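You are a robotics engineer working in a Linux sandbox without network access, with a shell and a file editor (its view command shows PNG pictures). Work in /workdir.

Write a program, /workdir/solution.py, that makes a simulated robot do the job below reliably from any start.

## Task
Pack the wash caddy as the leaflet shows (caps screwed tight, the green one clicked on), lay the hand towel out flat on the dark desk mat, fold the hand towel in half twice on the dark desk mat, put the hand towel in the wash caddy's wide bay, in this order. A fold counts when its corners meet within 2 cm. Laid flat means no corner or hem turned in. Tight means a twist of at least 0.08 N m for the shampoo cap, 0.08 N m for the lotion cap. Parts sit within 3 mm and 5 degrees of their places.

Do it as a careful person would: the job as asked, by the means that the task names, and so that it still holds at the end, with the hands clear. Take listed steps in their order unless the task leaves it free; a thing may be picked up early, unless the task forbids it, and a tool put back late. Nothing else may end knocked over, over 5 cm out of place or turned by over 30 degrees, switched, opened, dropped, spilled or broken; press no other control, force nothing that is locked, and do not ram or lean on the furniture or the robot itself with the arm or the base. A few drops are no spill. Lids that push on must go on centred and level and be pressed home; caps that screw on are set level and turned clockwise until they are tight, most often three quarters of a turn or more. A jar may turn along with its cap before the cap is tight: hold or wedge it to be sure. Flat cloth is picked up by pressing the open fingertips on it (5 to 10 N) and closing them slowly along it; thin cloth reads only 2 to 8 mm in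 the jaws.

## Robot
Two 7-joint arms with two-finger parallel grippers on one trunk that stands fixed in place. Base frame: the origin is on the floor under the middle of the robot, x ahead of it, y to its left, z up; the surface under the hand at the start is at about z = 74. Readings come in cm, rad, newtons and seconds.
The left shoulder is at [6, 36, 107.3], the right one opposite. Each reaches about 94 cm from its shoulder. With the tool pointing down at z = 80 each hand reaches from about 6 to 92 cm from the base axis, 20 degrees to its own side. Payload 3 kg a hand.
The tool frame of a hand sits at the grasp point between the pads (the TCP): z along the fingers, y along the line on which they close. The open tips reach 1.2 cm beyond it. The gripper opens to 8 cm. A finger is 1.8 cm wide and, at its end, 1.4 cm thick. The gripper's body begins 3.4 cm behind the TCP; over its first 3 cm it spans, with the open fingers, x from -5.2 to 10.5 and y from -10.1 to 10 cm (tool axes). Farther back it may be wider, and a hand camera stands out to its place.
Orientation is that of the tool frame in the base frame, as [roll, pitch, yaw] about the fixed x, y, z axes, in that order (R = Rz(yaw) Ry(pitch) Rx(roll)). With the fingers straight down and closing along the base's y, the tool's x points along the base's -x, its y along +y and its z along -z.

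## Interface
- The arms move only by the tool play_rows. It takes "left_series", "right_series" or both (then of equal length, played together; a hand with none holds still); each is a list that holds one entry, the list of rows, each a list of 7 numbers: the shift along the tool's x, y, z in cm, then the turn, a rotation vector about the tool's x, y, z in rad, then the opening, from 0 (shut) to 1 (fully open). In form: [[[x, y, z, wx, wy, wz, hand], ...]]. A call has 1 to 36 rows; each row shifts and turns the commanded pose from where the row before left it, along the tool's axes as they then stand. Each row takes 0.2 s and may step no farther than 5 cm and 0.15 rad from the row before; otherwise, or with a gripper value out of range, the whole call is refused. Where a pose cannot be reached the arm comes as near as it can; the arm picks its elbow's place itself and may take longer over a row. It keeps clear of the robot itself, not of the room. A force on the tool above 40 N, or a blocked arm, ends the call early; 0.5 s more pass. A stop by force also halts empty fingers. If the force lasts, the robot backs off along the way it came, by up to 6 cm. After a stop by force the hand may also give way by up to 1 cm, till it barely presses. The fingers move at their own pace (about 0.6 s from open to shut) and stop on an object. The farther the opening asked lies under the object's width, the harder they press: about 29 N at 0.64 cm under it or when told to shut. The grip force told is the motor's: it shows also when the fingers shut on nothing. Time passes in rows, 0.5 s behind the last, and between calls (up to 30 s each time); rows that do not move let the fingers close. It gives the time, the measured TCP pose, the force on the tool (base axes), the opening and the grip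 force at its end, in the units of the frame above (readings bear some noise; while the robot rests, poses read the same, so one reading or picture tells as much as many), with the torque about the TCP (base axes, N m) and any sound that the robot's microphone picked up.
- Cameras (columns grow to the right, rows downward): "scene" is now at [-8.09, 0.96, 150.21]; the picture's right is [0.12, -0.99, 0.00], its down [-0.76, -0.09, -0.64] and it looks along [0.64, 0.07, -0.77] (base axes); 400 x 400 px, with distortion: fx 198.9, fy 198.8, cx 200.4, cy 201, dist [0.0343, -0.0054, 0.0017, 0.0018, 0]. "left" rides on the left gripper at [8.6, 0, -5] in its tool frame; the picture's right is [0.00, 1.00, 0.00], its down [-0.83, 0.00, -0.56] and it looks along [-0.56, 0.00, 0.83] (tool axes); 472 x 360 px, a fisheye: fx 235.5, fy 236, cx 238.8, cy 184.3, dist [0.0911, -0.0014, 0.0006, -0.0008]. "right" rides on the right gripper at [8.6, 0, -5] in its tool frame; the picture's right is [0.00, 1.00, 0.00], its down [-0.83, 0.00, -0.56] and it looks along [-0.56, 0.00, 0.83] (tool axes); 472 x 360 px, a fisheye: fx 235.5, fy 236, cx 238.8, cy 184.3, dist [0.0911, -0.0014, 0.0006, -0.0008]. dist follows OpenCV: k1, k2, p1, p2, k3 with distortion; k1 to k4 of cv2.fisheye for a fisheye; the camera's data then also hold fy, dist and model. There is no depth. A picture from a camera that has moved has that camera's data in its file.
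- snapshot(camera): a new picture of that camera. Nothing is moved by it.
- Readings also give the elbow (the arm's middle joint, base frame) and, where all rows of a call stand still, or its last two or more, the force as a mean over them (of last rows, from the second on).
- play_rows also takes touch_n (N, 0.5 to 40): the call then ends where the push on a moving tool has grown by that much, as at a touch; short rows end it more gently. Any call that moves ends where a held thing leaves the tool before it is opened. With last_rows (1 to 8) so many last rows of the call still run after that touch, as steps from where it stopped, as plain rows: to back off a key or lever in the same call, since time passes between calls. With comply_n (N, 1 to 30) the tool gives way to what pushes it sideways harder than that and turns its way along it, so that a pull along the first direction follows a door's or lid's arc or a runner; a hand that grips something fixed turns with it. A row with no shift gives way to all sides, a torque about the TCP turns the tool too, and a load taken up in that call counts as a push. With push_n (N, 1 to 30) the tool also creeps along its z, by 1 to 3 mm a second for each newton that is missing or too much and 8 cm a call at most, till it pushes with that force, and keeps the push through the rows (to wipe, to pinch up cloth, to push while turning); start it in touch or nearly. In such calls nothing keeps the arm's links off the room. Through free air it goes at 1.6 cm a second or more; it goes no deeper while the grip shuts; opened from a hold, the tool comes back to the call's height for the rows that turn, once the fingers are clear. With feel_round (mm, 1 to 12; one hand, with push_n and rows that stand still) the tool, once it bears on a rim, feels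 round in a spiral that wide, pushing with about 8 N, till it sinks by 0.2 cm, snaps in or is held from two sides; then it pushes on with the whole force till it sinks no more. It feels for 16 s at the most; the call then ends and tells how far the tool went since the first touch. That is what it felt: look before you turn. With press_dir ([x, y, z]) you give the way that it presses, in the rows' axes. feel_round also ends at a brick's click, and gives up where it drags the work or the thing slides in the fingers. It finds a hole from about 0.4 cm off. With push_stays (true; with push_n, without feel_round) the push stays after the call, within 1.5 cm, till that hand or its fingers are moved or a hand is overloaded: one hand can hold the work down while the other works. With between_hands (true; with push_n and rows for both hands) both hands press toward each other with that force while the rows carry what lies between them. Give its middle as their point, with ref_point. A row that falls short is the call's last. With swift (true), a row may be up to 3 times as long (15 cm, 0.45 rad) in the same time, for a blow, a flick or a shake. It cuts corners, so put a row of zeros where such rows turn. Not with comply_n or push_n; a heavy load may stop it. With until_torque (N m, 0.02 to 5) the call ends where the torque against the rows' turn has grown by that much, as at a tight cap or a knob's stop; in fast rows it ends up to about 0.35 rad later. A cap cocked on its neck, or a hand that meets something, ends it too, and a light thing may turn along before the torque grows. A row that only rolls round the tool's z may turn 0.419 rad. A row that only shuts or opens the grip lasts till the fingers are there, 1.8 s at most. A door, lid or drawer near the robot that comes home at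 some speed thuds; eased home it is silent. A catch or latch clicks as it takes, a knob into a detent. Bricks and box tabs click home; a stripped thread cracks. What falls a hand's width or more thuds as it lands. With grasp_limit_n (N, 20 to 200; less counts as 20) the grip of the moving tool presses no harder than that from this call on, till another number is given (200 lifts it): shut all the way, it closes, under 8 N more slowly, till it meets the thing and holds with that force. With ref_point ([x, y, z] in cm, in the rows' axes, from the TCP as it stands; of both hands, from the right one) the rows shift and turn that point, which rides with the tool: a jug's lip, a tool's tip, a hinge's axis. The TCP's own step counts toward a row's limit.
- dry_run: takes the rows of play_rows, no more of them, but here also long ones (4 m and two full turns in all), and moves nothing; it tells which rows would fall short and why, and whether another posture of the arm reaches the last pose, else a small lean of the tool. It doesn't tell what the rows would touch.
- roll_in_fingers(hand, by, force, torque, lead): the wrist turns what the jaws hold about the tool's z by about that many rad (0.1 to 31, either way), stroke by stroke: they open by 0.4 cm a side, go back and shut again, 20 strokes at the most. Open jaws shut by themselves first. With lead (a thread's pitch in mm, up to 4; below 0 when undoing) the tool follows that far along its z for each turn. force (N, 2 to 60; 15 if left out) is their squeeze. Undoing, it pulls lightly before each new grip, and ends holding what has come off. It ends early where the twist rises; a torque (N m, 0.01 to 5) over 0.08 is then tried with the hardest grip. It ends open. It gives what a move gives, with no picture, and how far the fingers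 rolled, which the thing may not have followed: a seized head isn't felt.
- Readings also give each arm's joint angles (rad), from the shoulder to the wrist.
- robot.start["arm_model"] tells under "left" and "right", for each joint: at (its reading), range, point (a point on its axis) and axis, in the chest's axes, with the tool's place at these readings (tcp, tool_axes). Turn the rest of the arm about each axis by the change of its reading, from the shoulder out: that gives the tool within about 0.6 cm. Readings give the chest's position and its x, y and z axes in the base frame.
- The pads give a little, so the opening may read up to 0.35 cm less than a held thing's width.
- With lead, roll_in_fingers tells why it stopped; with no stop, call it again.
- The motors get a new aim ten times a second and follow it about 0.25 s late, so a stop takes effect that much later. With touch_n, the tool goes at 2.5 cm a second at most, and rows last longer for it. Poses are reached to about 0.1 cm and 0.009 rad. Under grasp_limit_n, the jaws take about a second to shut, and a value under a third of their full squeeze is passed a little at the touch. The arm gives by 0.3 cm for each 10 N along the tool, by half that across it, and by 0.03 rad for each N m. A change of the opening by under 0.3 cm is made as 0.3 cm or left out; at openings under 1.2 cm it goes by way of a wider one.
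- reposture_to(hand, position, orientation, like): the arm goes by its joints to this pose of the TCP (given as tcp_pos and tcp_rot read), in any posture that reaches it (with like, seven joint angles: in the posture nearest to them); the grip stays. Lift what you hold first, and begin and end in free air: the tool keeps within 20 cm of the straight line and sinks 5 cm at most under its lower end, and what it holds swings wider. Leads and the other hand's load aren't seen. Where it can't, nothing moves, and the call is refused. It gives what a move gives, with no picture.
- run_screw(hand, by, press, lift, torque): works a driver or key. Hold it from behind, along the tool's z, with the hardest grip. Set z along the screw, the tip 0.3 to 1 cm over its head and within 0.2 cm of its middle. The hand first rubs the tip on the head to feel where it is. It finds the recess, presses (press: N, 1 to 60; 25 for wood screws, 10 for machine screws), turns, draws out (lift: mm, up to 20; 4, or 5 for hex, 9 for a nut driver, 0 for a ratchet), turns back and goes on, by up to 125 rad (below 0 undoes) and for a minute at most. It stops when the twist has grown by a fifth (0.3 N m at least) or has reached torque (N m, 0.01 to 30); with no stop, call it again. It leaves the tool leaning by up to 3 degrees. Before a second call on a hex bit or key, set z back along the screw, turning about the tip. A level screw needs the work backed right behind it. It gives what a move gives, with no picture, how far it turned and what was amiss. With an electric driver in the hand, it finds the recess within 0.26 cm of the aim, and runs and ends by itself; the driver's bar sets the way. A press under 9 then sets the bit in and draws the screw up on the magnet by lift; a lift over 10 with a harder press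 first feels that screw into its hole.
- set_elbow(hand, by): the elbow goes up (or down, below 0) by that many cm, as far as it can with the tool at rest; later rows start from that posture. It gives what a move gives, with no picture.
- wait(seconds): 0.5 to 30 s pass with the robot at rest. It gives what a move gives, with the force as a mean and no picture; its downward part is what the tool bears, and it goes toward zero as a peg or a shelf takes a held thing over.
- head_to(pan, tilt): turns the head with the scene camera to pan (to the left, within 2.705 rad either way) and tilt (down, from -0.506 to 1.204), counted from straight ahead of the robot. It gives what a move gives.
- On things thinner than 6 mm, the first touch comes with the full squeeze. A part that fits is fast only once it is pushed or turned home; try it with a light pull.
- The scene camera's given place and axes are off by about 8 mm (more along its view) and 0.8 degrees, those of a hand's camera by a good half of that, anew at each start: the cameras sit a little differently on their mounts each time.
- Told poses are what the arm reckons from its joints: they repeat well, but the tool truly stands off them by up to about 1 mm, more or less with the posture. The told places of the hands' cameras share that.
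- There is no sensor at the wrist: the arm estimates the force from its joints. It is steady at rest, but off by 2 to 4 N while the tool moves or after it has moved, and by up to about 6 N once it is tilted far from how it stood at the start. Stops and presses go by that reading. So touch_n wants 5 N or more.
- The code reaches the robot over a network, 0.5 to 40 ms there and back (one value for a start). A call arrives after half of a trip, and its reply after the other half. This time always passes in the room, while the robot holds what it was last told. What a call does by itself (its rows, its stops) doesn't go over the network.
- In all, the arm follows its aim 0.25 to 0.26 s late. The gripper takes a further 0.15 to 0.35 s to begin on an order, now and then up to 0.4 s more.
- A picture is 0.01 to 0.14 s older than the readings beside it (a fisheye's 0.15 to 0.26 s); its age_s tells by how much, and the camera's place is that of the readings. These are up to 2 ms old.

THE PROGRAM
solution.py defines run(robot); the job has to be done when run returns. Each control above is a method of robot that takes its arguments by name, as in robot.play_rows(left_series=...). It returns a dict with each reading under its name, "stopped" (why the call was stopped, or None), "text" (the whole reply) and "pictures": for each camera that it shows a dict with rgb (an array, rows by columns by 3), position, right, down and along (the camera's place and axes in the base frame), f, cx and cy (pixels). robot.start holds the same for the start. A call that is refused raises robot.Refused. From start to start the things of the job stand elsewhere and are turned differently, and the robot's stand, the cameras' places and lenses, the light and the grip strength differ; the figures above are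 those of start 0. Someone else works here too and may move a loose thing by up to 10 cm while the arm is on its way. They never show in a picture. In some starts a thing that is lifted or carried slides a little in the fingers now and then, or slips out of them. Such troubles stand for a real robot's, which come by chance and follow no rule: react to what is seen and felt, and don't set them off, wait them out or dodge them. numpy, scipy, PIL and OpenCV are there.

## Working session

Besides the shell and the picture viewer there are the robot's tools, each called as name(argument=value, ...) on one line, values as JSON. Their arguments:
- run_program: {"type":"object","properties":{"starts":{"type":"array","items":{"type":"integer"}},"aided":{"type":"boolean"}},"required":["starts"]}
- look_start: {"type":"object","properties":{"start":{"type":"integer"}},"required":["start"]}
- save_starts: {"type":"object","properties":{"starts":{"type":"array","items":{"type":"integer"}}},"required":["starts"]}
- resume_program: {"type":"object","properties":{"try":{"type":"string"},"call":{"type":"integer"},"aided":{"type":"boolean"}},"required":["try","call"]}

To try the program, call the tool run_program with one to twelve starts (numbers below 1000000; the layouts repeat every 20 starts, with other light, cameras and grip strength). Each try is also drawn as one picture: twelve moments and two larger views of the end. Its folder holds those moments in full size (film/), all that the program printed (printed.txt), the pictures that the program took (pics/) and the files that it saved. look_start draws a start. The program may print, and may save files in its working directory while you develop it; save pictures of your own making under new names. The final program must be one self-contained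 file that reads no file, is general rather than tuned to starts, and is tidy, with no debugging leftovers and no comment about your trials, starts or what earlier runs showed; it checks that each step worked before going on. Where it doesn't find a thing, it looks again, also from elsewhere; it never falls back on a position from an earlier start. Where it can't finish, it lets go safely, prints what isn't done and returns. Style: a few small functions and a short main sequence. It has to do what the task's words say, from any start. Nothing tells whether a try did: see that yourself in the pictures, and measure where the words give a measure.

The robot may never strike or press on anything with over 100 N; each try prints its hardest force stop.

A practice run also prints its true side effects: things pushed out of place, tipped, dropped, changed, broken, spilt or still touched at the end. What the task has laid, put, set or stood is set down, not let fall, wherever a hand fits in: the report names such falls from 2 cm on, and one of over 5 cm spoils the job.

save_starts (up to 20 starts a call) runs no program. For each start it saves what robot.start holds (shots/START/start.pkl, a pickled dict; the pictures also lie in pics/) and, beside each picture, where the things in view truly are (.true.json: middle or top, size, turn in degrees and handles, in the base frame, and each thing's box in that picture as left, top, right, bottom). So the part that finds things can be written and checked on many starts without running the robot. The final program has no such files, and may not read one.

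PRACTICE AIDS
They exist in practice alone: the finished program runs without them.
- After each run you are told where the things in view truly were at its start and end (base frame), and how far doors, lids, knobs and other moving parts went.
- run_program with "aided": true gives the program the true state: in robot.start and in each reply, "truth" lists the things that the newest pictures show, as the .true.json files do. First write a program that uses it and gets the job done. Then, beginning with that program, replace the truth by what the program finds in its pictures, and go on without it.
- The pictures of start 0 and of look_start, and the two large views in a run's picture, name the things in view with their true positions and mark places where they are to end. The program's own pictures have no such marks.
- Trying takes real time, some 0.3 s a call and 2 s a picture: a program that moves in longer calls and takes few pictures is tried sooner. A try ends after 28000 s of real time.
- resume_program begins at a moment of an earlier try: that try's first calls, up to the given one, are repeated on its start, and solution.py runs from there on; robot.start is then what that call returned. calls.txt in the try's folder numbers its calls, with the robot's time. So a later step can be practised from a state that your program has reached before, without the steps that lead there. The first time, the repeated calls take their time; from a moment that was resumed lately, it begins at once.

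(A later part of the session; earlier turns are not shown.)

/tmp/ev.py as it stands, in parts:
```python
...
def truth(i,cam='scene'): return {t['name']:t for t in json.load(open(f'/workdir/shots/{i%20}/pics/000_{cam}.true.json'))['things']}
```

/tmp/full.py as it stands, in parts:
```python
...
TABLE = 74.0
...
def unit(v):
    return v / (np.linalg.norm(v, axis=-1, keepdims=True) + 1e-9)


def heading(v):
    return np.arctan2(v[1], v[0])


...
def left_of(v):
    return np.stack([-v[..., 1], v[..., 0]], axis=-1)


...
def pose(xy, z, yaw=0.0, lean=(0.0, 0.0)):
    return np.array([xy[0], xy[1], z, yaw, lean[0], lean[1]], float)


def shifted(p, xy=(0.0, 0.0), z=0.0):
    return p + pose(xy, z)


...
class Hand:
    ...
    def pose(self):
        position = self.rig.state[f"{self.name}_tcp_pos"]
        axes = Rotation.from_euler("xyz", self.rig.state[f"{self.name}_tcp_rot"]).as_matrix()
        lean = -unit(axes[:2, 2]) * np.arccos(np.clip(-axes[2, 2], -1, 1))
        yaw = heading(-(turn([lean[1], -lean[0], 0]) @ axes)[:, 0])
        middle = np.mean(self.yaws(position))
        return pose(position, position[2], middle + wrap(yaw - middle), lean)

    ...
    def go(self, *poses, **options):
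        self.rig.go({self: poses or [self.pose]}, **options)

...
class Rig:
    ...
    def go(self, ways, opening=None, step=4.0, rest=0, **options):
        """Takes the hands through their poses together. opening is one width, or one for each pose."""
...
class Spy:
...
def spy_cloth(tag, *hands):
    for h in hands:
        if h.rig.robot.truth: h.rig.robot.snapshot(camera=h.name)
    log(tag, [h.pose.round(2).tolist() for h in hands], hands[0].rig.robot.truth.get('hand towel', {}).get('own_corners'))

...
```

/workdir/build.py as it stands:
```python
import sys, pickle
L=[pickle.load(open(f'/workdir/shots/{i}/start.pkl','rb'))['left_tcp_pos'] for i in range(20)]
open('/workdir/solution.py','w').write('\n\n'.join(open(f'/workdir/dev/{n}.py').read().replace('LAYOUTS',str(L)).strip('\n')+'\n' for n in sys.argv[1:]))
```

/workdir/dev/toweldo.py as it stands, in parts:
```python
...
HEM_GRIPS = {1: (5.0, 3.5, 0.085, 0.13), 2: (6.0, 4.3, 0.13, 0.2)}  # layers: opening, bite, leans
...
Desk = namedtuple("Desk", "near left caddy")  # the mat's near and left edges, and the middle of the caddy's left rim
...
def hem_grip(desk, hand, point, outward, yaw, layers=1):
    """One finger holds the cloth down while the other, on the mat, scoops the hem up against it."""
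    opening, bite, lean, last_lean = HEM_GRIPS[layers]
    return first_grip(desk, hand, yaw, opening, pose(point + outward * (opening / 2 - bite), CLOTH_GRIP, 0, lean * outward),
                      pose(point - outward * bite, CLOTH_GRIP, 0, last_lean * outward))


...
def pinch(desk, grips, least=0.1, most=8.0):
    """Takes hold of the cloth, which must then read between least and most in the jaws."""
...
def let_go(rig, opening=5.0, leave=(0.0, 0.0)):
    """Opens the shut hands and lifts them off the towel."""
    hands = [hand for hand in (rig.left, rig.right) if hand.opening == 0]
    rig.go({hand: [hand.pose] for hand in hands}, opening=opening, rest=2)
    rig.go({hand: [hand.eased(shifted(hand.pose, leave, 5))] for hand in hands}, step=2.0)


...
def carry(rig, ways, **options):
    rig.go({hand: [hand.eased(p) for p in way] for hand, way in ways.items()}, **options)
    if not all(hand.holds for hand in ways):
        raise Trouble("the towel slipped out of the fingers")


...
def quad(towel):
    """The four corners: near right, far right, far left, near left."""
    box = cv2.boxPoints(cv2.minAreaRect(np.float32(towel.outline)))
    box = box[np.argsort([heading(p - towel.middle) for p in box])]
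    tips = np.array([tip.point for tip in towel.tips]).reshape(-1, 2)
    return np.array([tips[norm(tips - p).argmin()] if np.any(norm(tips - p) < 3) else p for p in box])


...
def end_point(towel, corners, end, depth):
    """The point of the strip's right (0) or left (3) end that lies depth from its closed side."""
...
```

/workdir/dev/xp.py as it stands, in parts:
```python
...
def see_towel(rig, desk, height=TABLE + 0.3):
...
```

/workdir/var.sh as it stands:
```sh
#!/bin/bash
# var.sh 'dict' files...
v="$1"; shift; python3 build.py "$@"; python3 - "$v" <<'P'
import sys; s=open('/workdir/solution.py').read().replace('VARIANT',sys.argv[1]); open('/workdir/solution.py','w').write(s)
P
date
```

```bash
cd /workdir; cat > dev/xq.py <<'E'
X = dict(depth=9.3, short=3.25, path=((0.35, 13.5, 0.6), (0.6, 14.5, 1.0), (0.87, 10.5, 1.0), (1, 5.0, 0.55)), grip=(6.0, 4.3, 0.13, 0.2), limit=200, open=7.0)
X.update(VARIANT)
def run(robot):
    rig = Rig(Spy(robot))
    desk = Desk(25.647, 63.02, np.array([43.5, 2.5])); rig.left.mount[:] = [0.276, -0.008, 0.037, -0.0, 0.005, -0.002, 0.003, -0.002]
    HEM_GRIPS[2] = X['grip']
    towel = see_towel(rig, desk, TABLE + 0.75)
    corners = quad(towel)
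    start, goal = (end_point(towel, corners, end, X['depth']) for end in (3, 0))
    way = unit(goal - start)
    grip = hem_grip(desk, rig.left, start, -way, heading(left_of(way)), 2)
    rig.left.go(shifted(rig.left.pose, z=0.5), grasp_limit_n=X['limit'])
    pinch(desk, [grip])
    def show(tag):
        spy_cloth(tag, rig.left); print(tag, rig.left.gap, rig.left.pose.round(2).tolist(), rig.robot.truth['hand towel']['own_corners'])
    show('G2')
    first, last = rig.left.pose[:2], goal - X['short'] * way + 0.3 * left_of(way)
    carry(rig, {rig.left: [pose(first + share * (last - first), TABLE + z, grip.end[3], lean * way) for share, z, lean in X['path']]}, step=1.5, rest=2)
    show('REL2')
    let_go(rig, X['open'], 2 * way)
    rig.left.go(shifted(rig.left.pose, z=6), rest=3)
    show('END')
E
cat > xq.sh <<'E'
./var.sh "$1" base dbg kitsee kitdo towelsee toweldo xq
E
chmod +x xq.sh; ./xq.sh "dict(path=((0.35, 13.5, 0.6), (0.6, 14.5, 1.0), (0.87, 10.5, 1.0), (1, 7.0, 0.85)))"
```

```text
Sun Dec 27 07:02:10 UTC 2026
```

resume_program(try="030_start49", call=98, aided=true)

```text
start 49: the program ran to its end; ended at 262 s after 16 calls; force stops 0; side effects: none; picture: runs/031_start49/film.png
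truly, at the start (base frame, cm): shampoo bottle middle [35.0, -32.8, 79.4], turned -90.0 degrees; lotion bottle middle [52.0, -32.8, 79.4], turned -90.0 degrees; mist bottle middle [43.5, -32.8, 80.2], turned -90.0 degrees; shampoo cap middle [43.5, -39.5, 75.4], turned -90.0 degrees; lotion cap middle [35.0, -39.5, 75.4], turned -90.0 degrees; mist cap middle [52.0, -39.5, 76.2], turned -90.0 degrees; hand towel middle [44.9, 26.5, 76.6], its own corners [[37.3, 36.1, 74.3], [49.6, 33.6, 74.3], [59.5, 22.6, 74.6], [43.3, 33.6, 76.8]], 23% lying open; dark desk mat top [48.5, 4.0, 74.0], turned -90.0 degrees; wash caddy's wide bay top [43.5, -7.4, 74.6], turned -90.0 degrees; wash caddy middle [43.5, -12.0, 76.3], turned -90.0 degrees; wash caddy leaflet middle [70.5, -13.0, 87.3], turned -90.0 degrees; bottle tray middle [43.5, -36.0, 74.6], turned -90.0 degrees; socket bar switch middle [83.9, 29.8, 82.1], turned to -6.0 degrees (shut -6.0, open 6.0)
truly, at the end (base frame, cm): shampoo bottle middle [35.0, -32.8, 79.4], turned -90.0 degrees; lotion bottle middle [52.0, -32.8, 79.4], turned -90.0 degrees; mist bottle middle [43.5, -32.8, 80.2], turned -90.0 degrees; shampoo cap middle [43.5, -39.5, 75.4], turned -90.0 degrees; lotion cap middle [35.0, -39.5, 75.4], turned -90.0 degrees; mist cap middle [52.0, -39.5, 76.2], turned -90.0 degrees; hand towel middle [52.4, 24.4, 75.2], its own corners [[59.8, 14.0, 75.3], [60.0, 15.3, 76.6], [59.3, 15.3, 74.3], [59.3, 15.1, 74.9]], 27% lying open; dark desk mat top [48.5, 4.0, 74.0], turned -90.0 degrees; wash caddy's wide bay top [43.5, -7.4, 74.6], turned -90.0 degrees; bottle tray middle [43.5, -36.0, 74.6], turned -90.0 degrees; wash caddy leaflet middle [70.5, -13.0, 87.3], turned -90.0 degrees; socket bar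 switch middle [83.9, 29.8, 82.1], turned to -6.0 degrees (shut -6.0, open 6.0); wash caddy middle [43.5, -12.0, 76.3], turned -90.0 degrees
truly, parts that move: socket bar switch turns from -6 (shut) to 6 (open) degrees: -6 at the start, -6 to -6 on the way, -6 at the end
G2 0.66 [53.43, 51.93, 76.86, 0.05, -0.01, 0.2] [[57.7, 52.0, 79.1], [56.7, 53.5, 75.8], [59.2, 15.4, 75.1], [59.0, 15.3, 75.7]]
REL2 0.64 [54.87, 17.56, 81.04, 0.04, 0.03, -0.85] [[59.3, 15.4, 80.6], [58.4, 19.4, 81.5], [59.2, 15.3, 75.1], [59.0, 15.1, 75.7]]
END 6.98 [55.03, 15.59, 92.05, 0.03, 0.03, -0.85] [[59.8, 14.0, 75.3], [60.0, 15.3, 76.6], [59.3, 15.3, 74.3], [59.3, 15.1, 74.9]]
```

```bash
cd /workdir; ./xq.sh "dict(grip=(7.5, 5.5, 0.13, 0.2), short=4.45)"
```

```text
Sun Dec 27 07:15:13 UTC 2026
```

resume_program(try="030_start49", call=98, aided=true)

```text
start 49: the program ran to its end; ended at 263 s after 16 calls; force stops 0; side effects: none; picture: runs/032_start49/film.png
truly, at the start (base frame, cm): shampoo bottle middle [35.0, -32.8, 79.4], turned -90.0 degrees; lotion bottle middle [52.0, -32.8, 79.4], turned -90.0 degrees; mist bottle middle [43.5, -32.8, 80.2], turned -90.0 degrees; shampoo cap middle [43.5, -39.5, 75.4], turned -90.0 degrees; lotion cap middle [35.0, -39.5, 75.4], turned -90.0 degrees; mist cap middle [52.0, -39.5, 76.2], turned -90.0 degrees; hand towel middle [44.9, 26.5, 76.6], its own corners [[37.3, 36.1, 74.3], [49.6, 33.6, 74.3], [59.5, 22.6, 74.6], [43.3, 33.6, 76.8]], 23% lying open; dark desk mat top [48.5, 4.0, 74.0], turned -90.0 degrees; wash caddy's wide bay top [43.5, -7.4, 74.6], turned -90.0 degrees; wash caddy middle [43.5, -12.0, 76.3], turned -90.0 degrees; wash caddy leaflet middle [70.5, -13.0, 87.3], turned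 -90.0 degrees; bottle tray middle [43.5, -36.0, 74.6], turned -90.0 degrees; socket bar switch middle [83.9, 29.8, 82.1], turned to -6.0 degrees (shut -6.0, open 6.0)
truly, at the end (base frame, cm): shampoo bottle middle [35.0, -32.8, 79.4], turned -90.0 degrees; lotion bottle middle [52.0, -32.8, 79.4], turned -90.0 degrees; mist bottle middle [43.5, -32.8, 80.2], turned -90.0 degrees; shampoo cap middle [43.5, -39.5, 75.4], turned -90.0 degrees; lotion cap middle [35.0, -39.5, 75.4], turned -90.0 degrees; mist cap middle [52.0, -39.5, 76.2], turned -90.0 degrees; hand towel middle [52.4, 24.3, 75.2], its own corners [[60.1, 14.4, 75.4], [59.9, 15.1, 76.4], [59.3, 15.0, 74.3], [59.2, 14.8, 74.9]], 27% lying open; dark desk mat top [48.5, 4.0, 74.0], turned -90.0 degrees; wash caddy's wide bay top [43.5, -7.4, 74.6], turned -90.0 degrees; bottle tray middle [43.5, -36.0, 74.6], turned -90.0 degrees; socket bar switch middle [83.9, 29.8, 82.1], turned to -6.0 degrees (shut -6.0, open 6.0); wash caddy leaflet middle [70.5, -13.0, 87.3], turned -90.0 degrees; wash caddy middle [43.5, -12.0, 76.3], turned -90.0 degrees
truly, parts that move: socket bar switch turns from -6 (shut) to 6 (open) degrees: -6 at the start, -6 to -6 on the way, -6 at the end
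G2 0.77 [53.57, 50.62, 77.04, 0.04, -0.01, 0.2] [[57.7, 52.4, 76.9], [56.5, 53.0, 75.4], [59.2, 15.0, 75.1], [59.0, 14.9, 75.7]]
REL2 0.7 [55.21, 18.75, 79.14, 0.04, 0.02, -0.55] [[59.6, 19.7, 80.1], [58.7, 21.0, 79.7], [59.2, 15.0, 75.1], [58.9, 14.9, 75.7]]
END 7.04 [55.24, 16.79, 90.02, 0.04, 0.02, -0.55] [[60.1, 14.4, 75.4], [59.9, 15.1, 76.4], [59.3, 15.0, 74.3], [59.2, 14.8, 74.9]]
```

```bash
cd /workdir; ./xq.sh "dict(depth=11.0)"
```

```text
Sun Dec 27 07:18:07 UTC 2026
```

resume_program(try="030_start49", call=98, aided=true)

```text
start 49: the program ran to its end; ended at 262 s after 16 calls; force stops 0; side effects: none; picture: runs/033_start49/film.png
truly, at the start (base frame, cm): shampoo bottle middle [35.0, -32.8, 79.4], turned -90.0 degrees; lotion bottle middle [52.0, -32.8, 79.4], turned -90.0 degrees; mist bottle middle [43.5, -32.8, 80.2], turned -90.0 degrees; shampoo cap middle [43.5, -39.5, 75.4], turned -90.0 degrees; lotion cap middle [35.0, -39.5, 75.4], turned -90.0 degrees; mist cap middle [52.0, -39.5, 76.2], turned -90.0 degrees; hand towel middle [44.9, 26.5, 76.6], its own corners [[37.3, 36.1, 74.3], [49.6, 33.6, 74.3], [59.5, 22.6, 74.6], [43.3, 33.6, 76.8]], 23% lying open; dark desk mat top [48.5, 4.0, 74.0], turned -90.0 degrees; wash caddy's wide bay top [43.5, -7.4, 74.6], turned -90.0 degrees; wash caddy middle [43.5, -12.0, 76.3], turned -90.0 degrees; wash caddy leaflet middle [70.5, -13.0, 87.3], turned -90.0 degrees; bottle tray middle [43.5, -36.0, 74.6], turned -90.0 degrees; socket bar switch middle [83.9, 29.8, 82.1], turned to -6.0 degrees (shut -6.0, open 6.0)
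truly, at the end (base frame, cm): shampoo bottle middle [35.0, -32.8, 79.4], turned -90.0 degrees; lotion bottle middle [52.0, -32.8, 79.4], turned -90.0 degrees; mist bottle middle [43.5, -32.8, 80.2], turned -90.0 degrees; shampoo cap middle [43.5, -39.5, 75.4], turned -90.0 degrees; lotion cap middle [35.0, -39.5, 75.4], turned -90.0 degrees; mist cap middle [52.0, -39.5, 76.2], turned -90.0 degrees; hand towel middle [52.6, 24.7, 75.3], its own corners [[60.3, 15.1, 75.2], [60.2, 15.4, 76.8], [59.4, 15.4, 74.3], [59.3, 15.2, 74.9]], 27% lying open; dark desk mat top [48.5, 4.0, 74.0], turned -90.0 degrees; wash caddy's wide bay top [43.5, -7.4, 74.6], turned -90.0 degrees; bottle tray middle [43.5, -36.0, 74.6], turned -90.0 degrees; socket bar switch middle [83.9, 29.8, 82.1], turned to -6.0 degrees (shut -6.0, open 6.0); wash caddy leaflet middle [70.5, -13.0, 87.3], turned -90.0 degrees; wash caddy middle [43.5, -12.0, 76.3], turned -90.0 degrees
truly, parts that move: socket bar switch turns from -6 (shut) to 6 (open) degrees: -6 at the start, -6 to -6 on the way, -6 at the end
G2 0.64 [55.31, 52.03, 76.87, 0.04, -0.01, 0.2] [[57.8, 51.9, 78.8], [57.5, 52.3, 76.1], [59.3, 15.4, 75.1], [59.1, 15.3, 75.7]]
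REL2 0.62 [56.91, 17.6, 79.02, 0.04, 0.02, -0.55] [[59.6, 16.5, 79.9], [59.1, 18.4, 78.5], [59.3, 15.4, 75.1], [59.0, 15.2, 75.7]]
END 7.01 [56.96, 15.65, 90.03, 0.04, 0.02, -0.56] [[60.3, 15.1, 75.2], [60.2, 15.4, 76.8], [59.4, 15.4, 74.3], [59.3, 15.2, 74.9]]
```

```bash
cd /workdir; ./xq.sh "dict(grip=(8.0, 6.4, 0.13, 0.2), short=5.5, depth=8.0, open=8.0, path=((0.35, 13.5, 0.6), (0.6, 14.5, 1.0), (0.87, 10.5, 1.0), (1, 6.0, 0.7)))"
```

```text
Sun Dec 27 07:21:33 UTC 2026
```

resume_program(try="030_start49", call=98, aided=true)

```text
start 49: the program ran to its end; ended at 263 s after 16 calls; force stops 0; side effects: none; picture: runs/034_start49/film.png
truly, at the start (base frame, cm): shampoo bottle middle [35.0, -32.8, 79.4], turned -90.0 degrees; lotion bottle middle [52.0, -32.8, 79.4], turned -90.0 degrees; mist bottle middle [43.5, -32.8, 80.2], turned -90.0 degrees; shampoo cap middle [43.5, -39.5, 75.4], turned -90.0 degrees; lotion cap middle [35.0, -39.5, 75.4], turned -90.0 degrees; mist cap middle [52.0, -39.5, 76.2], turned -90.0 degrees; hand towel middle [44.9, 26.5, 76.6], its own corners [[37.3, 36.1, 74.3], [49.6, 33.6, 74.3], [59.5, 22.6, 74.6], [43.3, 33.6, 76.8]], 23% lying open; dark desk mat top [48.5, 4.0, 74.0], turned -90.0 degrees; wash caddy's wide bay top [43.5, -7.4, 74.6], turned -90.0 degrees; wash caddy middle [43.5, -12.0, 76.3], turned -90.0 degrees; wash caddy leaflet middle [70.5, -13.0, 87.3], turned -90.0 degrees; bottle tray middle [43.5, -36.0, 74.6], turned -90.0 degrees; socket bar switch middle [83.9, 29.8, 82.1], turned to -6.0 degrees (shut -6.0, open 6.0)
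truly, at the end (base frame, cm): shampoo bottle middle [35.0, -32.8, 79.4], turned -90.0 degrees; lotion bottle middle [52.0, -32.8, 79.4], turned -90.0 degrees; mist bottle middle [43.5, -32.8, 80.2], turned -90.0 degrees; shampoo cap middle [43.5, -39.5, 75.4], turned -90.0 degrees; lotion cap middle [35.0, -39.5, 75.4], turned -90.0 degrees; mist cap middle [52.0, -39.5, 76.2], turned -90.0 degrees; hand towel middle [52.0, 24.7, 75.2], its own corners [[58.8, 14.7, 75.7], [59.1, 16.2, 76.2], [59.3, 15.0, 74.6], [59.2, 14.8, 75.1]], 27% lying open; dark desk mat top [48.5, 4.0, 74.0], turned -90.0 degrees; wash caddy's wide bay top [43.5, -7.4, 74.6], turned -90.0 degrees; bottle tray middle [43.5, -36.0, 74.6], turned -90.0 degrees; socket bar switch middle [83.9, 29.8, 82.1], turned to -6.0 degrees (shut -6.0, open 6.0); wash caddy leaflet middle [70.5, -13.0, 87.3], turned -90.0 degrees; wash caddy middle [43.5, -12.0, 76.3], turned -90.0 degrees
truly, parts that move: socket bar switch turns from -6 (shut) to 6 (open) degrees: -6 at the start, -6 to -6 on the way, -6 at the end
G2 0.86 [52.43, 49.85, 77.03, 0.04, -0.2, 0.19] [[57.6, 51.6, 76.3], [56.9, 51.0, 74.8], [59.2, 15.0, 75.1], [58.9, 14.9, 75.7]]
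REL2 0.75 [53.71, 19.8, 80.18, 0.04, 0.02, -0.7] [[58.8, 21.7, 79.7], [56.7, 24.1, 79.1], [59.2, 15.0, 75.1], [59.0, 14.9, 75.7]]
END 8.0 [53.79, 17.72, 91.11, 0.03, 0.02, -0.69] [[58.8, 14.7, 75.7], [59.1, 16.2, 76.2], [59.3, 15.0, 74.6], [59.2, 14.8, 75.1]]
```

```bash
cd /workdir; ./xq.sh "dict(grip=(6.5, 4.8, 0.13, 0.2), short=4.2, depth=7.0, path=((0.35, 13.5, 0.6), (0.6, 14.5, 1.0), (0.87, 10.5, 1.0), (1, 7.0, 0.85)))"
```

```text
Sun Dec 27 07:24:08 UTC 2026
```

resume_program(try="030_start49", call=98, aided=true)

```text
start 49: the program ran to its end; ended at 262 s after 16 calls; force stops 0; side effects: none; picture: runs/035_start49/film.png
truly, at the start (base frame, cm): shampoo bottle middle [35.0, -32.8, 79.4], turned -90.0 degrees; lotion bottle middle [52.0, -32.8, 79.4], turned -90.0 degrees; mist bottle middle [43.5, -32.8, 80.2], turned -90.0 degrees; shampoo cap middle [43.5, -39.5, 75.4], turned -90.0 degrees; lotion cap middle [35.0, -39.5, 75.4], turned -90.0 degrees; mist cap middle [52.0, -39.5, 76.2], turned -90.0 degrees; hand towel middle [44.9, 26.5, 76.6], its own corners [[37.3, 36.1, 74.3], [49.6, 33.6, 74.3], [59.5, 22.6, 74.6], [43.3, 33.6, 76.8]], 23% lying open; dark desk mat top [48.5, 4.0, 74.0], turned -90.0 degrees; wash caddy's wide bay top [43.5, -7.4, 74.6], turned -90.0 degrees; wash caddy middle [43.5, -12.0, 76.3], turned -90.0 degrees; wash caddy leaflet middle [70.5, -13.0, 87.3], turned -90.0 degrees; bottle tray middle [43.5, -36.0, 74.6], turned -90.0 degrees; socket bar switch middle [83.9, 29.8, 82.1], turned to -6.0 degrees (shut -6.0, open 6.0)
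truly, at the end (base frame, cm): shampoo bottle middle [35.0, -32.8, 79.4], turned -90.0 degrees; lotion bottle middle [52.0, -32.8, 79.4], turned -90.0 degrees; mist bottle middle [43.5, -32.8, 80.2], turned -90.0 degrees; shampoo cap middle [43.5, -39.5, 75.4], turned -90.0 degrees; lotion cap middle [35.0, -39.5, 75.4], turned -90.0 degrees; mist cap middle [52.0, -39.5, 76.2], turned -90.0 degrees; hand towel middle [52.0, 24.5, 75.2], its own corners [[58.5, 14.4, 75.4], [59.0, 15.4, 76.1], [59.3, 15.0, 74.5], [59.2, 14.9, 75.1]], 26% lying open; dark desk mat top [48.5, 4.0, 74.0], turned -90.0 degrees; wash caddy's wide bay top [43.5, -7.4, 74.6], turned -90.0 degrees; bottle tray middle [43.5, -36.0, 74.6], turned -90.0 degrees; wash caddy leaflet middle [70.5, -13.0, 87.3], turned -90.0 degrees; socket bar switch middle [83.9, 29.8, 82.1], turned to -6.0 degrees (shut -6.0, open 6.0); wash caddy middle [43.5, -12.0, 76.3], turned -90.0 degrees
truly, parts that move: socket bar switch turns from -6 (shut) to 6 (open) degrees: -6 at the start, -6 to -6 on the way, -6 at the end
G2 0.66 [51.26, 51.39, 76.93, 0.04, -0.21, 0.2] [[57.3, 54.1, 77.4], [55.3, 55.4, 74.7], [59.2, 15.0, 75.1], [58.9, 14.9, 75.7]]
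REL2 0.64 [52.75, 18.3, 81.11, 0.04, 0.03, -0.85] [[58.5, 15.9, 79.3], [57.0, 22.7, 82.1], [59.2, 15.0, 75.1], [59.0, 14.9, 75.7]]
END 7.02 [52.81, 16.31, 92.14, 0.04, 0.03, -0.85] [[58.5, 14.4, 75.4], [59.0, 15.4, 76.1], [59.3, 15.0, 74.5], [59.2, 14.9, 75.1]]
```

```bash
cd /workdir; ./xq.sh "dict(depth=7.3)"
```

```text
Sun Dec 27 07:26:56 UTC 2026
```

resume_program(try="030_start49", call=98, aided=true)

```text
start 49: the program ran to its end; ended at 262 s after 16 calls; force stops 0; side effects: none; picture: runs/036_start49/film.png
truly, at the start (base frame, cm): shampoo bottle middle [35.0, -32.8, 79.4], turned -90.0 degrees; lotion bottle middle [52.0, -32.8, 79.4], turned -90.0 degrees; mist bottle middle [43.5, -32.8, 80.2], turned -90.0 degrees; shampoo cap middle [43.5, -39.5, 75.4], turned -90.0 degrees; lotion cap middle [35.0, -39.5, 75.4], turned -90.0 degrees; mist cap middle [52.0, -39.5, 76.2], turned -90.0 degrees; hand towel middle [44.9, 26.5, 76.6], its own corners [[37.3, 36.1, 74.3], [49.6, 33.6, 74.3], [59.5, 22.6, 74.6], [43.3, 33.6, 76.8]], 23% lying open; dark desk mat top [48.5, 4.0, 74.0], turned -90.0 degrees; wash caddy's wide bay top [43.5, -7.4, 74.6], turned -90.0 degrees; wash caddy middle [43.5, -12.0, 76.3], turned -90.0 degrees; wash caddy leaflet middle [70.5, -13.0, 87.3], turned -90.0 degrees; bottle tray middle [43.5, -36.0, 74.6], turned -90.0 degrees; socket bar switch middle [83.9, 29.8, 82.1], turned to -6.0 degrees (shut -6.0, open 6.0)
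truly, at the end (base frame, cm): shampoo bottle middle [35.0, -32.8, 79.4], turned -90.0 degrees; lotion bottle middle [52.0, -32.8, 79.4], turned -90.0 degrees; mist bottle middle [43.5, -32.8, 80.2], turned -90.0 degrees; shampoo cap middle [43.5, -39.5, 75.4], turned -90.0 degrees; lotion cap middle [35.0, -39.5, 75.4], turned -90.0 degrees; mist cap middle [52.0, -39.5, 76.2], turned -90.0 degrees; hand towel middle [52.1, 24.4, 75.2], its own corners [[59.5, 14.9, 75.5], [59.1, 15.3, 76.3], [59.3, 15.0, 74.3], [59.2, 14.8, 74.9]], 26% lying open; dark desk mat top [48.5, 4.0, 74.0], turned -90.0 degrees; wash caddy's wide bay top [43.5, -7.4, 74.6], turned -90.0 degrees; bottle tray middle [43.5, -36.0, 74.6], turned -90.0 degrees; wash caddy leaflet middle [70.5, -13.0, 87.3], turned -90.0 degrees; wash caddy middle [43.5, -12.0, 76.3], turned -90.0 degrees; socket bar switch middle [83.9, 29.8, 82.1], turned to -6.0 degrees (shut -6.0, open 6.0)
truly, parts that move: socket bar switch turns from -6 (shut) to 6 (open) degrees: -6 at the start, -6 to -6 on the way, -6 at the end
G2 0.66 [51.52, 51.87, 76.95, 0.04, -0.21, 0.19] [[57.7, 53.7, 77.7], [56.1, 55.2, 75.8], [59.1, 15.1, 75.1], [58.9, 15.0, 75.7]]
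REL2 0.64 [53.04, 17.4, 79.03, 0.03, 0.02, -0.55] [[59.5, 16.0, 78.3], [57.6, 21.0, 79.3], [59.2, 15.0, 74.9], [59.0, 14.9, 75.6]]
END 7.02 [53.08, 15.45, 90.02, 0.03, 0.02, -0.55] [[59.5, 14.9, 75.5], [59.1, 15.3, 76.3], [59.3, 15.0, 74.3], [59.2, 14.8, 74.9]]
```

```bash
cd /workdir; ./xq.sh "dict(depth=5.3, short=3.5, path=((0.35, 13.5, 0.6), (0.6, 14.5, 1.0), (0.87, 10.5, 1.0), (1, 6.3, 0.75)))"
```

```text
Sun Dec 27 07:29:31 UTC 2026
```

resume_program(try="030_start49", call=98, aided=true)

```text
start 49: the program ran to its end; ended at 262 s after 16 calls; force stops 0; side effects: none; picture: runs/037_start49/film.png
truly, at the start (base frame, cm): shampoo bottle middle [35.0, -32.8, 79.4], turned -90.0 degrees; lotion bottle middle [52.0, -32.8, 79.4], turned -90.0 degrees; mist bottle middle [43.5, -32.8, 80.2], turned -90.0 degrees; shampoo cap middle [43.5, -39.5, 75.4], turned -90.0 degrees; lotion cap middle [35.0, -39.5, 75.4], turned -90.0 degrees; mist cap middle [52.0, -39.5, 76.2], turned -90.0 degrees; hand towel middle [44.9, 26.5, 76.6], its own corners [[37.3, 36.1, 74.3], [49.6, 33.6, 74.3], [59.5, 22.6, 74.6], [43.3, 33.6, 76.8]], 23% lying open; dark desk mat top [48.5, 4.0, 74.0], turned -90.0 degrees; wash caddy's wide bay top [43.5, -7.4, 74.6], turned -90.0 degrees; wash caddy middle [43.5, -12.0, 76.3], turned -90.0 degrees; wash caddy leaflet middle [70.5, -13.0, 87.3], turned -90.0 degrees; bottle tray middle [43.5, -36.0, 74.6], turned -90.0 degrees; socket bar switch middle [83.9, 29.8, 82.1], turned to -6.0 degrees (shut -6.0, open 6.0)
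truly, at the end (base frame, cm): shampoo bottle middle [35.0, -32.8, 79.4], turned -90.0 degrees; lotion bottle middle [52.0, -32.8, 79.4], turned -90.0 degrees; mist bottle middle [43.5, -32.8, 80.2], turned -90.0 degrees; shampoo cap middle [43.5, -39.5, 75.4], turned -90.0 degrees; lotion cap middle [35.0, -39.5, 75.4], turned -90.0 degrees; mist cap middle [52.0, -39.5, 76.2], turned -90.0 degrees; hand towel middle [51.8, 24.4, 75.2], its own corners [[58.4, 14.8, 75.6], [58.8, 15.7, 76.2], [59.3, 15.0, 74.5], [59.2, 14.9, 75.1]], 26% lying open; dark desk mat top [48.5, 4.0, 74.0], turned -90.0 degrees; wash caddy's wide bay top [43.5, -7.4, 74.6], turned -90.0 degrees; bottle tray middle [43.5, -36.0, 74.6], turned -90.0 degrees; wash caddy middle [43.5, -12.0, 76.3], turned -90.0 degrees; wash caddy leaflet middle [70.5, -13.0, 87.3], turned -90.0 degrees; socket bar switch middle [83.9, 29.8, 82.1], turned to -6.0 degrees (shut -6.0, open 6.0)
truly, parts that move: socket bar switch turns from -6 (shut) to 6 (open) degrees: -6 at the start, -6 to -6 on the way, -6 at the end
G2 0.62 [49.59, 51.9, 76.98, 0.03, -0.21, 0.19] [[57.3, 55.1, 76.6], [55.6, 56.1, 74.3], [59.1, 15.1, 75.1], [58.9, 15.0, 75.7]]
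REL2 0.61 [51.19, 17.63, 80.45, 0.04, 0.03, -0.75] [[58.1, 14.9, 76.8], [56.0, 24.0, 80.0], [59.2, 15.0, 74.9], [59.0, 14.9, 75.5]]
END 7.02 [51.26, 15.62, 91.32, 0.04, 0.03, -0.75] [[58.4, 14.8, 75.6], [58.8, 15.7, 76.2], [59.3, 15.0, 74.5], [59.2, 14.9, 75.1]]
```

```bash
cd /workdir; for f in runs/01[3-9]_*/log.txt runs/02*/log.txt runs/030*/log.txt; do grep -B1 "left the tool" $f | grep -v "^TROUBLE\|^--" | grep -A1 -B1 "left the tool" | sed -E 's/ q\[[^]]*\]//g; s/; the commanded.*//' | cut -c1-210 | sed "s|^|$(echo $f | cut -d/ -f2) |"; done | head -70
```

```text
014_start21   #86 t=162.6 r=353   r:p[58.05, -42.89, 82.9] F[1.6, 0.2, -1.2] g3.55
014_start21   #87 t=164.0 r=356   r:p[58.05, -42.89, 85.02] F[-0.5, 1.1, -1.2] g2.56 stopped in row 3 (right hand): the held thing left the tool
014_start21 AIM ['caddy'] 0.29 [[-1.54, 0.03]]
014_start21   #275 t=535.1 r=1332   r:p[54.45, -41.89, 102.11] F[0.6, 2.6, -2.1] g2.21 heard: thud stopped in row 20 (right hand): the held thing left the tool
014_start21   #277 t=541.2 r=1343  {'touch_n': 6} r:p[57.87, -43.27, 82.43] F[1.4, 1.5, -2.8] g0.0
014_start23   #72 snap right
014_start23   #73 t=128.4 r=284   r:p[50.2, -45.95, 102.98] F[-2.0, 0.5, 1.2] g0.0 heard: thud stopped in row 7 (right hand): the held thing left the tool
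014_start26 AIM ['caddy'] 0.25 [[0.13, 0.04]]
014_start26   #107 t=200.2 r=467   r:p[35.5, -37.36, 102.05] F[0.2, 2.1, 0.8] g0.0 stopped in row 5 (right hand): the held thing left the tool
014_start29   #208 snap right
014_start29   #209 t=399.7 r=998   r:p[43.94, -28.2, 102.57] F[-1.7, -0.5, -0.4] g0.0 heard: thud stopped in row 7 (right hand): the held thing left the tool
014_start33   #317 snap right
014_start33   #318 t=613.1 r=1475   r:p[40.68, -35.66, 103.09] F[0.3, -1.0, 1.5] g0.88 heard: thud stopped in row 9 (right hand): the held thing left the tool
014_start33   #320 t=617.5 r=1481  {'touch_n': 6} r:p[43.79, -37.38, 82.42] F[1.0, 0.3, 1.1] g0.0
017_start3   #50 t=138.1 r=486  {'push_n': 7, 'press_dir': [0.0, -0.0, 1.0]} l:p[61.67, 45.73, 75.58] F[0.3, 2.4, 6.6] g0.24
017_start3   #51 t=139.2 r=492   l:p[61.44, 45.68, 76.62] F[-0.7, 1.6, -1.9] g0.0 r:p[62.55, -0.79, 76.81] F[0.6, 0.1, -0.2] g0.42 stopped in row 3 (left hand): the held thing left the tool
019_start7   #36 t=296.0 r=381  {'push_n': 10} l:p[59.99, 11.41, 77.35] F[-2.5, 0.0, 8.0] g7.94 stops so far: 2, the hardest at 40 N
019_start7   #37 t=301.1 r=414  {'push_n': 10} l:p[60.17, 11.26, 77.34] F[-1.7, -1.7, 5.7] g3.78 stops so far: 2, the hardest at 40 N stopped in row 7 (left hand): the held thing left the tool
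022_start1   #46 t=120.2 r=323  {'push_n': 7, 'press_dir': [0.2, -0.0, 0.98]} l:p[49.08, 35.79, 75.7] F[1.0, -1.2, 7.5] g0.0
022_start1   #47 t=121.2 r=325   l:p[48.98, 35.79, 76.93] F[-0.2, -0.8, 0.5] g0.0 stopped in row 3 (left hand): the held thing left the tool
022_start1 PINCH [0.38]
022_start1   #57 t=141.4 r=378   l:p[56.25, 38.21, 101.46] F[-0.1, 0.0, -0.1] g0.0 stopped in row 8 (left hand): the held thing left the tool
022_start1   #94 t=240.2 r=691  {'push_n': 7, 'press_dir': [0.2, -0.0, 0.98]} l:p[48.45, 35.9, 75.73] F[-0.2, -0.2, 7.3] g0.0
022_start1   #95 t=241.2 r=695   l:p[48.43, 35.88, 77.0] F[1.1, -0.1, -0.3] g0.0 stopped in row 3 (left hand): the held thing left the tool
022_start1   #117 t=303.1 r=893  {'push_n': 7, 'press_dir': [0.0, -0.0, 1.0]} l:p[77.17, 39.71, 75.6] F[-0.4, -0.1, 7.1] g0.0
022_start1   #118 t=304.1 r=898   l:p[77.09, 39.7, 76.68] F[0.6, 0.6, 0.9] g0.0 r:p[50.03, 5.33, 76.94] F[0.7, 0.5, -0.1] g0.42 stopped in row 3 (left hand): the held thing left the tool
022_start1   #131 t=351.8 r=1029  {'push_n': 7, 'press_dir': [0.0, 0.0, 1.0]} l:p[76.63, 40.17, 75.61] F[-0.7, 0.0, 7.1] g0.19
022_start1   #132 t=352.8 r=1035   l:p[76.51, 40.16, 76.67] F[-1.1, -0.3, 0.1] g0.11 r:p[49.38, 5.25, 77.04] F[0.1, 1.3, -0.9] g0.42 stopped in row 3 (left hand): the held thing left the tool
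022_start19   #46 t=113.6 r=317  {'push_n': 7, 'press_dir': [0.2, -0.0, 0.98]} l:p[49.76, 31.49, 75.69] F[-0.2, -0.9, 6.4] g0.0
022_start19   #47 t=114.6 r=320   l:p[49.7, 31.46, 76.83] F[-1.6, 0.3, 0.0] g0.0 stopped in row 3 (left hand): the held thing left the tool
022_start19   #69 t=175.9 r=485  {'push_n': 7, 'press_dir': [0.0, 0.0, 1.0]} l:p[81.23, 32.64, 75.55] F[-0.8, 1.4, 7.3] g0.0
022_start19   #70 t=176.9 r=489   l:p[81.11, 32.72, 76.63] F[0.0, 2.3, 1.0] g0.0 r:p[51.18, 0.02, 77.01] F[0.7, -0.9, -1.0] g0.42 stopped in row 3 (left hand): the held thing left the tool
022_start3   #46 t=130.5 r=358  {'push_n': 7, 'press_dir': [0.2, -0.0, 0.98]} l:p[44.6, 30.84, 75.67] F[-2.1, 0.4, 7.3] g0.11
022_start3   #47 t=131.4 r=362   l:p[44.58, 30.83, 76.91] F[-0.8, 1.6, -1.1] g0.01 stopped in row 3 (left hand): the held thing left the tool
022_start3   #76 t=218.4 r=619  {'push_n': 7, 'press_dir': [0.0, -0.0, 1.0]} l:p[67.51, 26.36, 75.57] F[-1.2, 2.4, 7.1] g0.27
022_start3   #77 t=219.4 r=624   l:p[67.32, 26.39, 76.56] F[-0.4, 1.1, -2.2] g0.12 stopped in row 3 (left hand): the held thing left the tool
022_start3   #85 t=243.3 r=676  {'push_n': 7, 'press_dir': [0.0, -0.0, 1.0]} l:p[67.45, 26.87, 75.61] F[-0.5, 1.5, 7.0] g0.0
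022_start3   #86 t=244.3 r=680   l:p[67.3, 26.9, 76.66] F[-0.3, 0.1, -0.4] g0.0 stopped in row 3 (left hand): the held thing left the tool
022_start7 TAUT 48.05
022_start7   #76 t=214.1 r=633   l:p[56.93, 45.0, 76.25] F[-1.4, 0.0, -1.5] g0.0 r:p[54.81, -2.08, 76.23] F[-0.6, 0.6, 2.1] g0.4 stopped in row 14 (left hand): the held thing left the tool
022_start8   #46 t=131.5 r=329  {'push_n': 7, 'press_dir': [0.0, -0.0, 1.0]} l:p[73.58, 44.66, 75.53] F[-1.0, -0.4, 6.8] g0.43
022_start8   #47 t=132.4 r=334   l:p[73.36, 44.65, 76.59] F[-0.4, -0.8, 0.2] g0.43 r:p[46.74, 11.32, 76.85] F[1.4, -1.5, 0.1] g0.0 stopped in row 3 (right hand): the held thing left the tool
022_start9   #71 t=189.0 r=502  {'push_n': 7, 'press_dir': [0.0, 0.0, 1.0]} l:p[60.47, 52.63, 75.62] F[-0.3, -0.7, 6.5] g0.0
022_start9   #72 t=190.0 r=506   l:p[60.42, 52.5, 76.78] F[-1.3, -0.7, 0.7] g0.0 r:p[35.42, 15.82, 76.93] F[-1.4, 1.1, -0.9] g0.41 stopped in row 3 (left hand): the held thing left the tool
023_start7   #50 t=118.1 r=364  {'push_n': 7, 'press_dir': [0.0, -0.0, 1.0]} l:p[57.73, 45.29, 75.51] F[-2.5, -3.8, 5.2] g4.03
023_start7   #51 t=121.0 r=377  {'push_n': 7, 'press_dir': [0.0, -0.0, 1.0]} l:p[57.68, 45.31, 75.56] F[-2.6, -1.8, 1.4] g0.5 stopped in row 7 (left hand): the held thing left the tool
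023_start7 SNAG stopped in row 7 (left hand): the held thing left the tool
028_start83   #378 t=1002.4 r=2440  {'push_n': 7, 'press_dir': [0.0, 0.0, 1.0]} l:p[77.31, 30.79, 75.62] F[0.8, 0.2, 6.5] g0.0
028_start83   #379 t=1003.6 r=2444   l:p[77.3, 30.79, 76.78] F[-1.4, 1.7, -0.2] g0.0 r:p[47.56, -0.14, 76.93] F[-0.6, 0.6, -1.4] g0.58 stopped in row 3 (left hand): the held thing left the tool
028_start93   #285 t=747.5 r=1868   l:p[46.6, 39.19, 86.97] F[0.7, 1.0, -1.3] g0.39 r:p[34.11, 9.85, 86.92] F[2.4, 0.4, -2.1] g0.36
028_start93   #286 t=749.5 r=1875   l:p[30.35, 47.58, 102.55] F[0.5, 0.5, 0.2] g0.39 r:p[27.35, 17.95, 102.53] F[0.9, -0.4, -1.3] g0.0 stopped in row 7 (right hand): the held thing left the tool
028_start99   #269 t=681.8 r=1714  {'push_n': 7, 'press_dir': [-0.0, -0.0, 1.0]} l:p[57.79, -22.34, 77.16] F[0.6, -0.7, 6.8] g0.42
028_start99   #270 t=683.0 r=1719   l:p[57.74, -22.19, 78.17] F[0.4, -0.9, -0.1] g0.0 stopped in row 3 (left hand): the held thing left the tool
```

```bash
cd /workdir; grep -n "KIT\|TROUBLE\|AIM\|SURVEY" runs/028_start89/log.txt | cut -c1-230 | sed -n 14,32p; grep -A14 "TROUBLE" runs/028_start89/log.txt | sed -E 's/ q\[[^]]*\]//g' | cut -c1-150 | head -24; cat ks.py
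```

```text
105:SURVEY [np.float64(0.98), np.float64(0.73), np.float64(0.43), np.float64(1.0), np.float64(0.99), np.float64(0.97), np.float64(1.0)]
106:KIT {'caddy': [0.18, -0.0, 74.6, 0.0], 'bp': [0.17, 0.02, 74.6, -0.03], 'cp': [0.21, 0.03, 83.01], 'bg': [0.16, -0.05, 74.59, -0.02], 'cg': [0.15, 0.03, 74.4], 'bb': [0.16, 0.03, 74.6, 0.0], 'cb': [0.16, 0.07, 74.39]} [0.391, 
109:AIM [('cap', 'blue')] 0.0 [[0.0, 0.0]]
110:TROUBLE ('cap', 'blue') has moved
119:SURVEY [np.float64(1.0), np.float64(0.73), np.float64(0.45), np.float64(1.0), np.float64(0.98), np.float64(1.0), np.float64(1.0)]
120:KIT {'caddy': [0.16, 0.0, 74.6, 0.0], 'bp': [0.14, 0.04, 74.6, -0.04], 'cp': [0.24, 0.06, 82.96], 'bg': [0.14, -0.04, 74.59, -0.01], 'cg': [0.15, 0.05, 74.4], 'bb': [0.12, 0.05, 74.6, 0.0], 'cb': [0.16, 0.07, 74.39]} [0.391, 0
123:AIM [('cap', 'blue')] 1.0 [[0.02, -0.12]]
130:AIM ['caddy', ('bottle', 'blue')] 0.94 [[0.04, 0.0], [-0.06, 0.04]]
146:SURVEY [np.float64(0.99), np.float64(0.75), np.float64(0.43), np.float64(1.0), np.float64(0.99), np.float64(0.96), np.float64(1.0)]
147:KIT {'caddy': [0.2, 0.01, 74.6, -0.0], 'bp': [0.16, 0.02, 74.6, -0.02], 'cp': [0.23, 0.05, 83.0], 'bg': [0.17, -0.01, 74.59, -0.0], 'cg': [0.17, 0.04, 74.4], 'bb': [0.18, 0.03, 74.6, -0.06], 'cb': [0.22, 0.09, 82.93]} [0.391, 
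150:AIM [('cap', 'green')] 0.9 [[0.07, 0.02]]
157:AIM ['caddy', ('bottle', 'green')] 0.37 [[0.17, 0.47], [-0.07, 0.07]]
173:SURVEY [np.float64(0.96), np.float64(0.76), np.float64(0.43), np.float64(1.0), np.float64(0.99), np.float64(0.93), np.float64(1.0)]
174:KIT {'caddy': [0.2, -0.01, 74.6, -0.0], 'bp': [0.15, 0.02, 74.6, -0.04], 'cp': [0.24, 0.04, 82.97], 'bg': [0.23, -0.02, 74.6, -0.01], 'cg': [0.22, 0.01, 83.04], 'bb': [0.2, 0.03, 74.6, -0.05], 'cb': [0.23, 0.14, 82.89]} [0.391
342:SURVEY [np.float64(0.99), np.float64(0.74), np.float64(0.43), np.float64(1.0), np.float64(1.0), np.float64(0.96), np.float64(1.0)]
TROUBLE ('cap', 'blue') has moved
  #88 t=229.4 r=497   r:p[35.13, -39.51, 82.08] F[0.6, 0.3, -0.5] g5.47
  #89 t=230.6 r=499   r:p[35.15, -39.48, 90.47] F[0.1, 0.7, -0.3] g5.47
  #90 t=232.7 r=503   r:p[39.72, -31.72, 96.98] F[-0.2, 0.2, -0.4] g7.98
  #91 snap right
  #92 t=236.8 r=510   r:p[41.64, -29.71, 98.04] F[0.5, -0.2, 0.2] g7.98
  #93 snap right
  #94 t=240.4 r=517   r:p[46.74, -26.84, 97.05] F[-0.6, -0.3, -1.7] g7.98
  #95 snap right
SURVEY [np.float64(1.0), np.float64(0.73), np.float64(0.45), np.float64(1.0), np.float64(0.98), np.float64(1.0), np.float64(1.0)]
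KIT {'caddy': [0.16, 0.0, 74.6, 0.0], 'bp': [0.14, 0.04, 74.6, -0.04], 'cp': [0.24, 0.06, 82.96], 'bg': [0.14, -0.04, 74.59, -0.01], 'cg': [0.15, 0.05
  #96 t=248.7 r=530   r:p[36.61, -34.22, 82.12] F[-0.3, 0.2, 0.7] g5.47
  #97 snap right
AIM [('cap', 'blue')] 1.0 [[0.02, -0.12]]
  #98 t=249.7 r=534   r:p[36.66, -34.3, 80.07] F[0.0, 0.8, -0.4] g5.47
# offline surveys of a run: ks.py RUN START...
import sys,re,glob,json,ast,cv2,numpy as np
S={'log':lambda *a:None,'P':{}}
for m in 'base kitsee kitdo'.split():
    src=open(f'/workdir/dev/{m}.py').read().replace("        if max(capped, loose) > 0.45:","        DBG.append(f'{colour[0]} c{capped:.2f} l{loose:.2f}')\n        if max(capped, loose) > 0.45:").replace("        if score < 0.5:\n","        DBG.append(f'b{score:.2f}')\n        if score < 0.5:\n")
    exec(compile(src,m,'exec'),S)
DBG=S['DBG']=[]
def load(f):
    x=json.load(open(f[:-4]+'.json')); x={k:(np.array(v) if isinstance(v,list) else v) for k,v in x.items()}; x['rgb']=cv2.imread(f)[:,:,::-1].copy(); return x
def surveys(run,st):
    d=f'/workdir/runs/{run}_start{st}'; L=open(d+'/log.txt').read().split('\n'); pics=[f for f in sorted(glob.glob(d+'/pics/*.png')) if '/000_' not in f]; k=-1; cur=[]
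    for l in L:
        if ' snap ' in l:
            k+=1
            if k>=len(pics): return
            cur.append(pics[k])
        if l.startswith(('AIM','SPY')): cur=[]
        if l.startswith('KIT'):
            mount=np.array(ast.literal_eval(l[l.rindex('['):])); yield [p for p in cur if 'right' in p],mount; cur=[]
if __name__=='__main__':
  for st in sys.argv[2:]:
    mid=None
    for ps,mount in surveys(sys.argv[1],st):
        views=[S['View'](load(p),mount) for p in ps]
        if mid is None: mid=views[1].camera['position'][:2]+[10,0]
        DBG.clear(); kit=S['search_kit'](views[:3],mid); mid=kit['caddy'][:2]+[0,-8]
        print(st,len(ps),ps[0][-14:],' '.join(DBG))
```

```bash
cd /workdir; for s in 100 103 119; do echo $s; awk '{printf "%s ", substr($4,1,2)} END{print ""}' runs/029_start$s/calls.txt | sed 's/pl /./g; s/sn /S/g; s/ro /R/g; s/re /u/g'; done; ls runs/029_start103/pics | grep png | tr '\n' ' '
```

```text
100
S.S.S.S.S.S.S.S.........S.S.S.S.........S.S.S.S.........S.S.S.S.....S....R...S.S.S.S.....S...R...S.S.S.S.....S......S.S.SS.S.S.S.S.S.S..S..........S.................S.................S................S...............S................S...............Su................S..............Su.........S.S.S.S..............S....
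103
S.S.S.S.S.S.S.S.........S.S.S.S.........S.S.S.S.........S.S.S.S...S.S.S.S.....S...R...S.S.S.S.....S...R...S.S.S.S.....S......S.S.SS.S.S.S.S.S.S..S..........S.................S.................S..........S.................S.................S................Su..............S.........S.S.S.S..............S....
119
S.S.S.S.S.S.S.S.........S.S.S.S.........S.S.S.S.........S.S.S.S.....S...R...S.S.S.S.....S...R...S.S.S.S.....S......S.S.SS.S.S.S.S.S.S..S..........S.................S.................S................S..............S.........S.S.S.S..............S.S..........S..........S..........S.................S..................S.................S..............Su.........S.S.S.S..............S....
000_left.png 000_right.png 000_scene.png 001_scene.png 003_right.png 006_right.png 008_right.png 011_right.png 013_right.png 016_right.png 019_right.png 032_right.png 034_right.png 037_right.png 040_right.png 053_right.png 055_right.png 058_right.png 061_right.png 074_right.png 076_right.png 079_right.png 082_right.png 086_right.png 089_right.png 091_right.png 094_right.png 101_right.png 110_right.png 112_right.png 115_right.png 117_right.png 124_right.png 133_right.png 135_right.png 137_right.png 140_right.png 146_right.png 154_right.png 156_right.png 158_right.png 159_scene.png 161_left.png 163_left.png 165_left.png 167_left.png 169_left.png 171_left.png 175_left.png 187_left.png 207_left.png 227_left.png 239_left.png 258_left.png 277_left.png 296_left.png 313_left.png 323_left.png 326_right.png 328_right.png 330_right.png 346_left.png 
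```

```bash
cd /workdir; python3 mont.py v/a.png 3 1 runs/029_start103/pics/0{79,82,89}_right.png runs/029_start103/pics/0{91,94}_right.png runs/029_start103/pics/101_right.png 2>&1 | tail -2; ls -la v/a.png; cat mont.py
```

```text
-rw-r--r-- 1 agent agent 1459444 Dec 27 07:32 v/a.png
import sys, cv2, numpy as np
def mont(files, cols, out, scale=1.0, labels=None):
    ims=[cv2.imread(f) if isinstance(f,str) else f for f in files]
    ims=[cv2.resize(i,None,fx=scale,fy=scale,interpolation=cv2.INTER_CUBIC if scale>1 else cv2.INTER_AREA) for i in ims]
    h=max(i.shape[0] for i in ims); w=max(i.shape[1] for i in ims)
    rows=(len(ims)+cols-1)//cols
    M=np.zeros((rows*h,cols*w,3),np.uint8)
    for k,i in enumerate(ims):
        r,c=divmod(k,cols); M[r*h:r*h+i.shape[0],c*w:c*w+i.shape[1]]=i
        if labels: cv2.putText(M,str(labels[k]),(c*w+4,r*h+16),0,0.5,(0,255,255),1)
    cv2.imwrite(out,M)
if __name__=='__main__':
    out=sys.argv[1]; cols=int(sys.argv[2]); sc=float(sys.argv[3]); fs=sys.argv[4:]
    mont(fs,cols,out,sc,[f.split('/')[-1][:-4] for f in fs])
```

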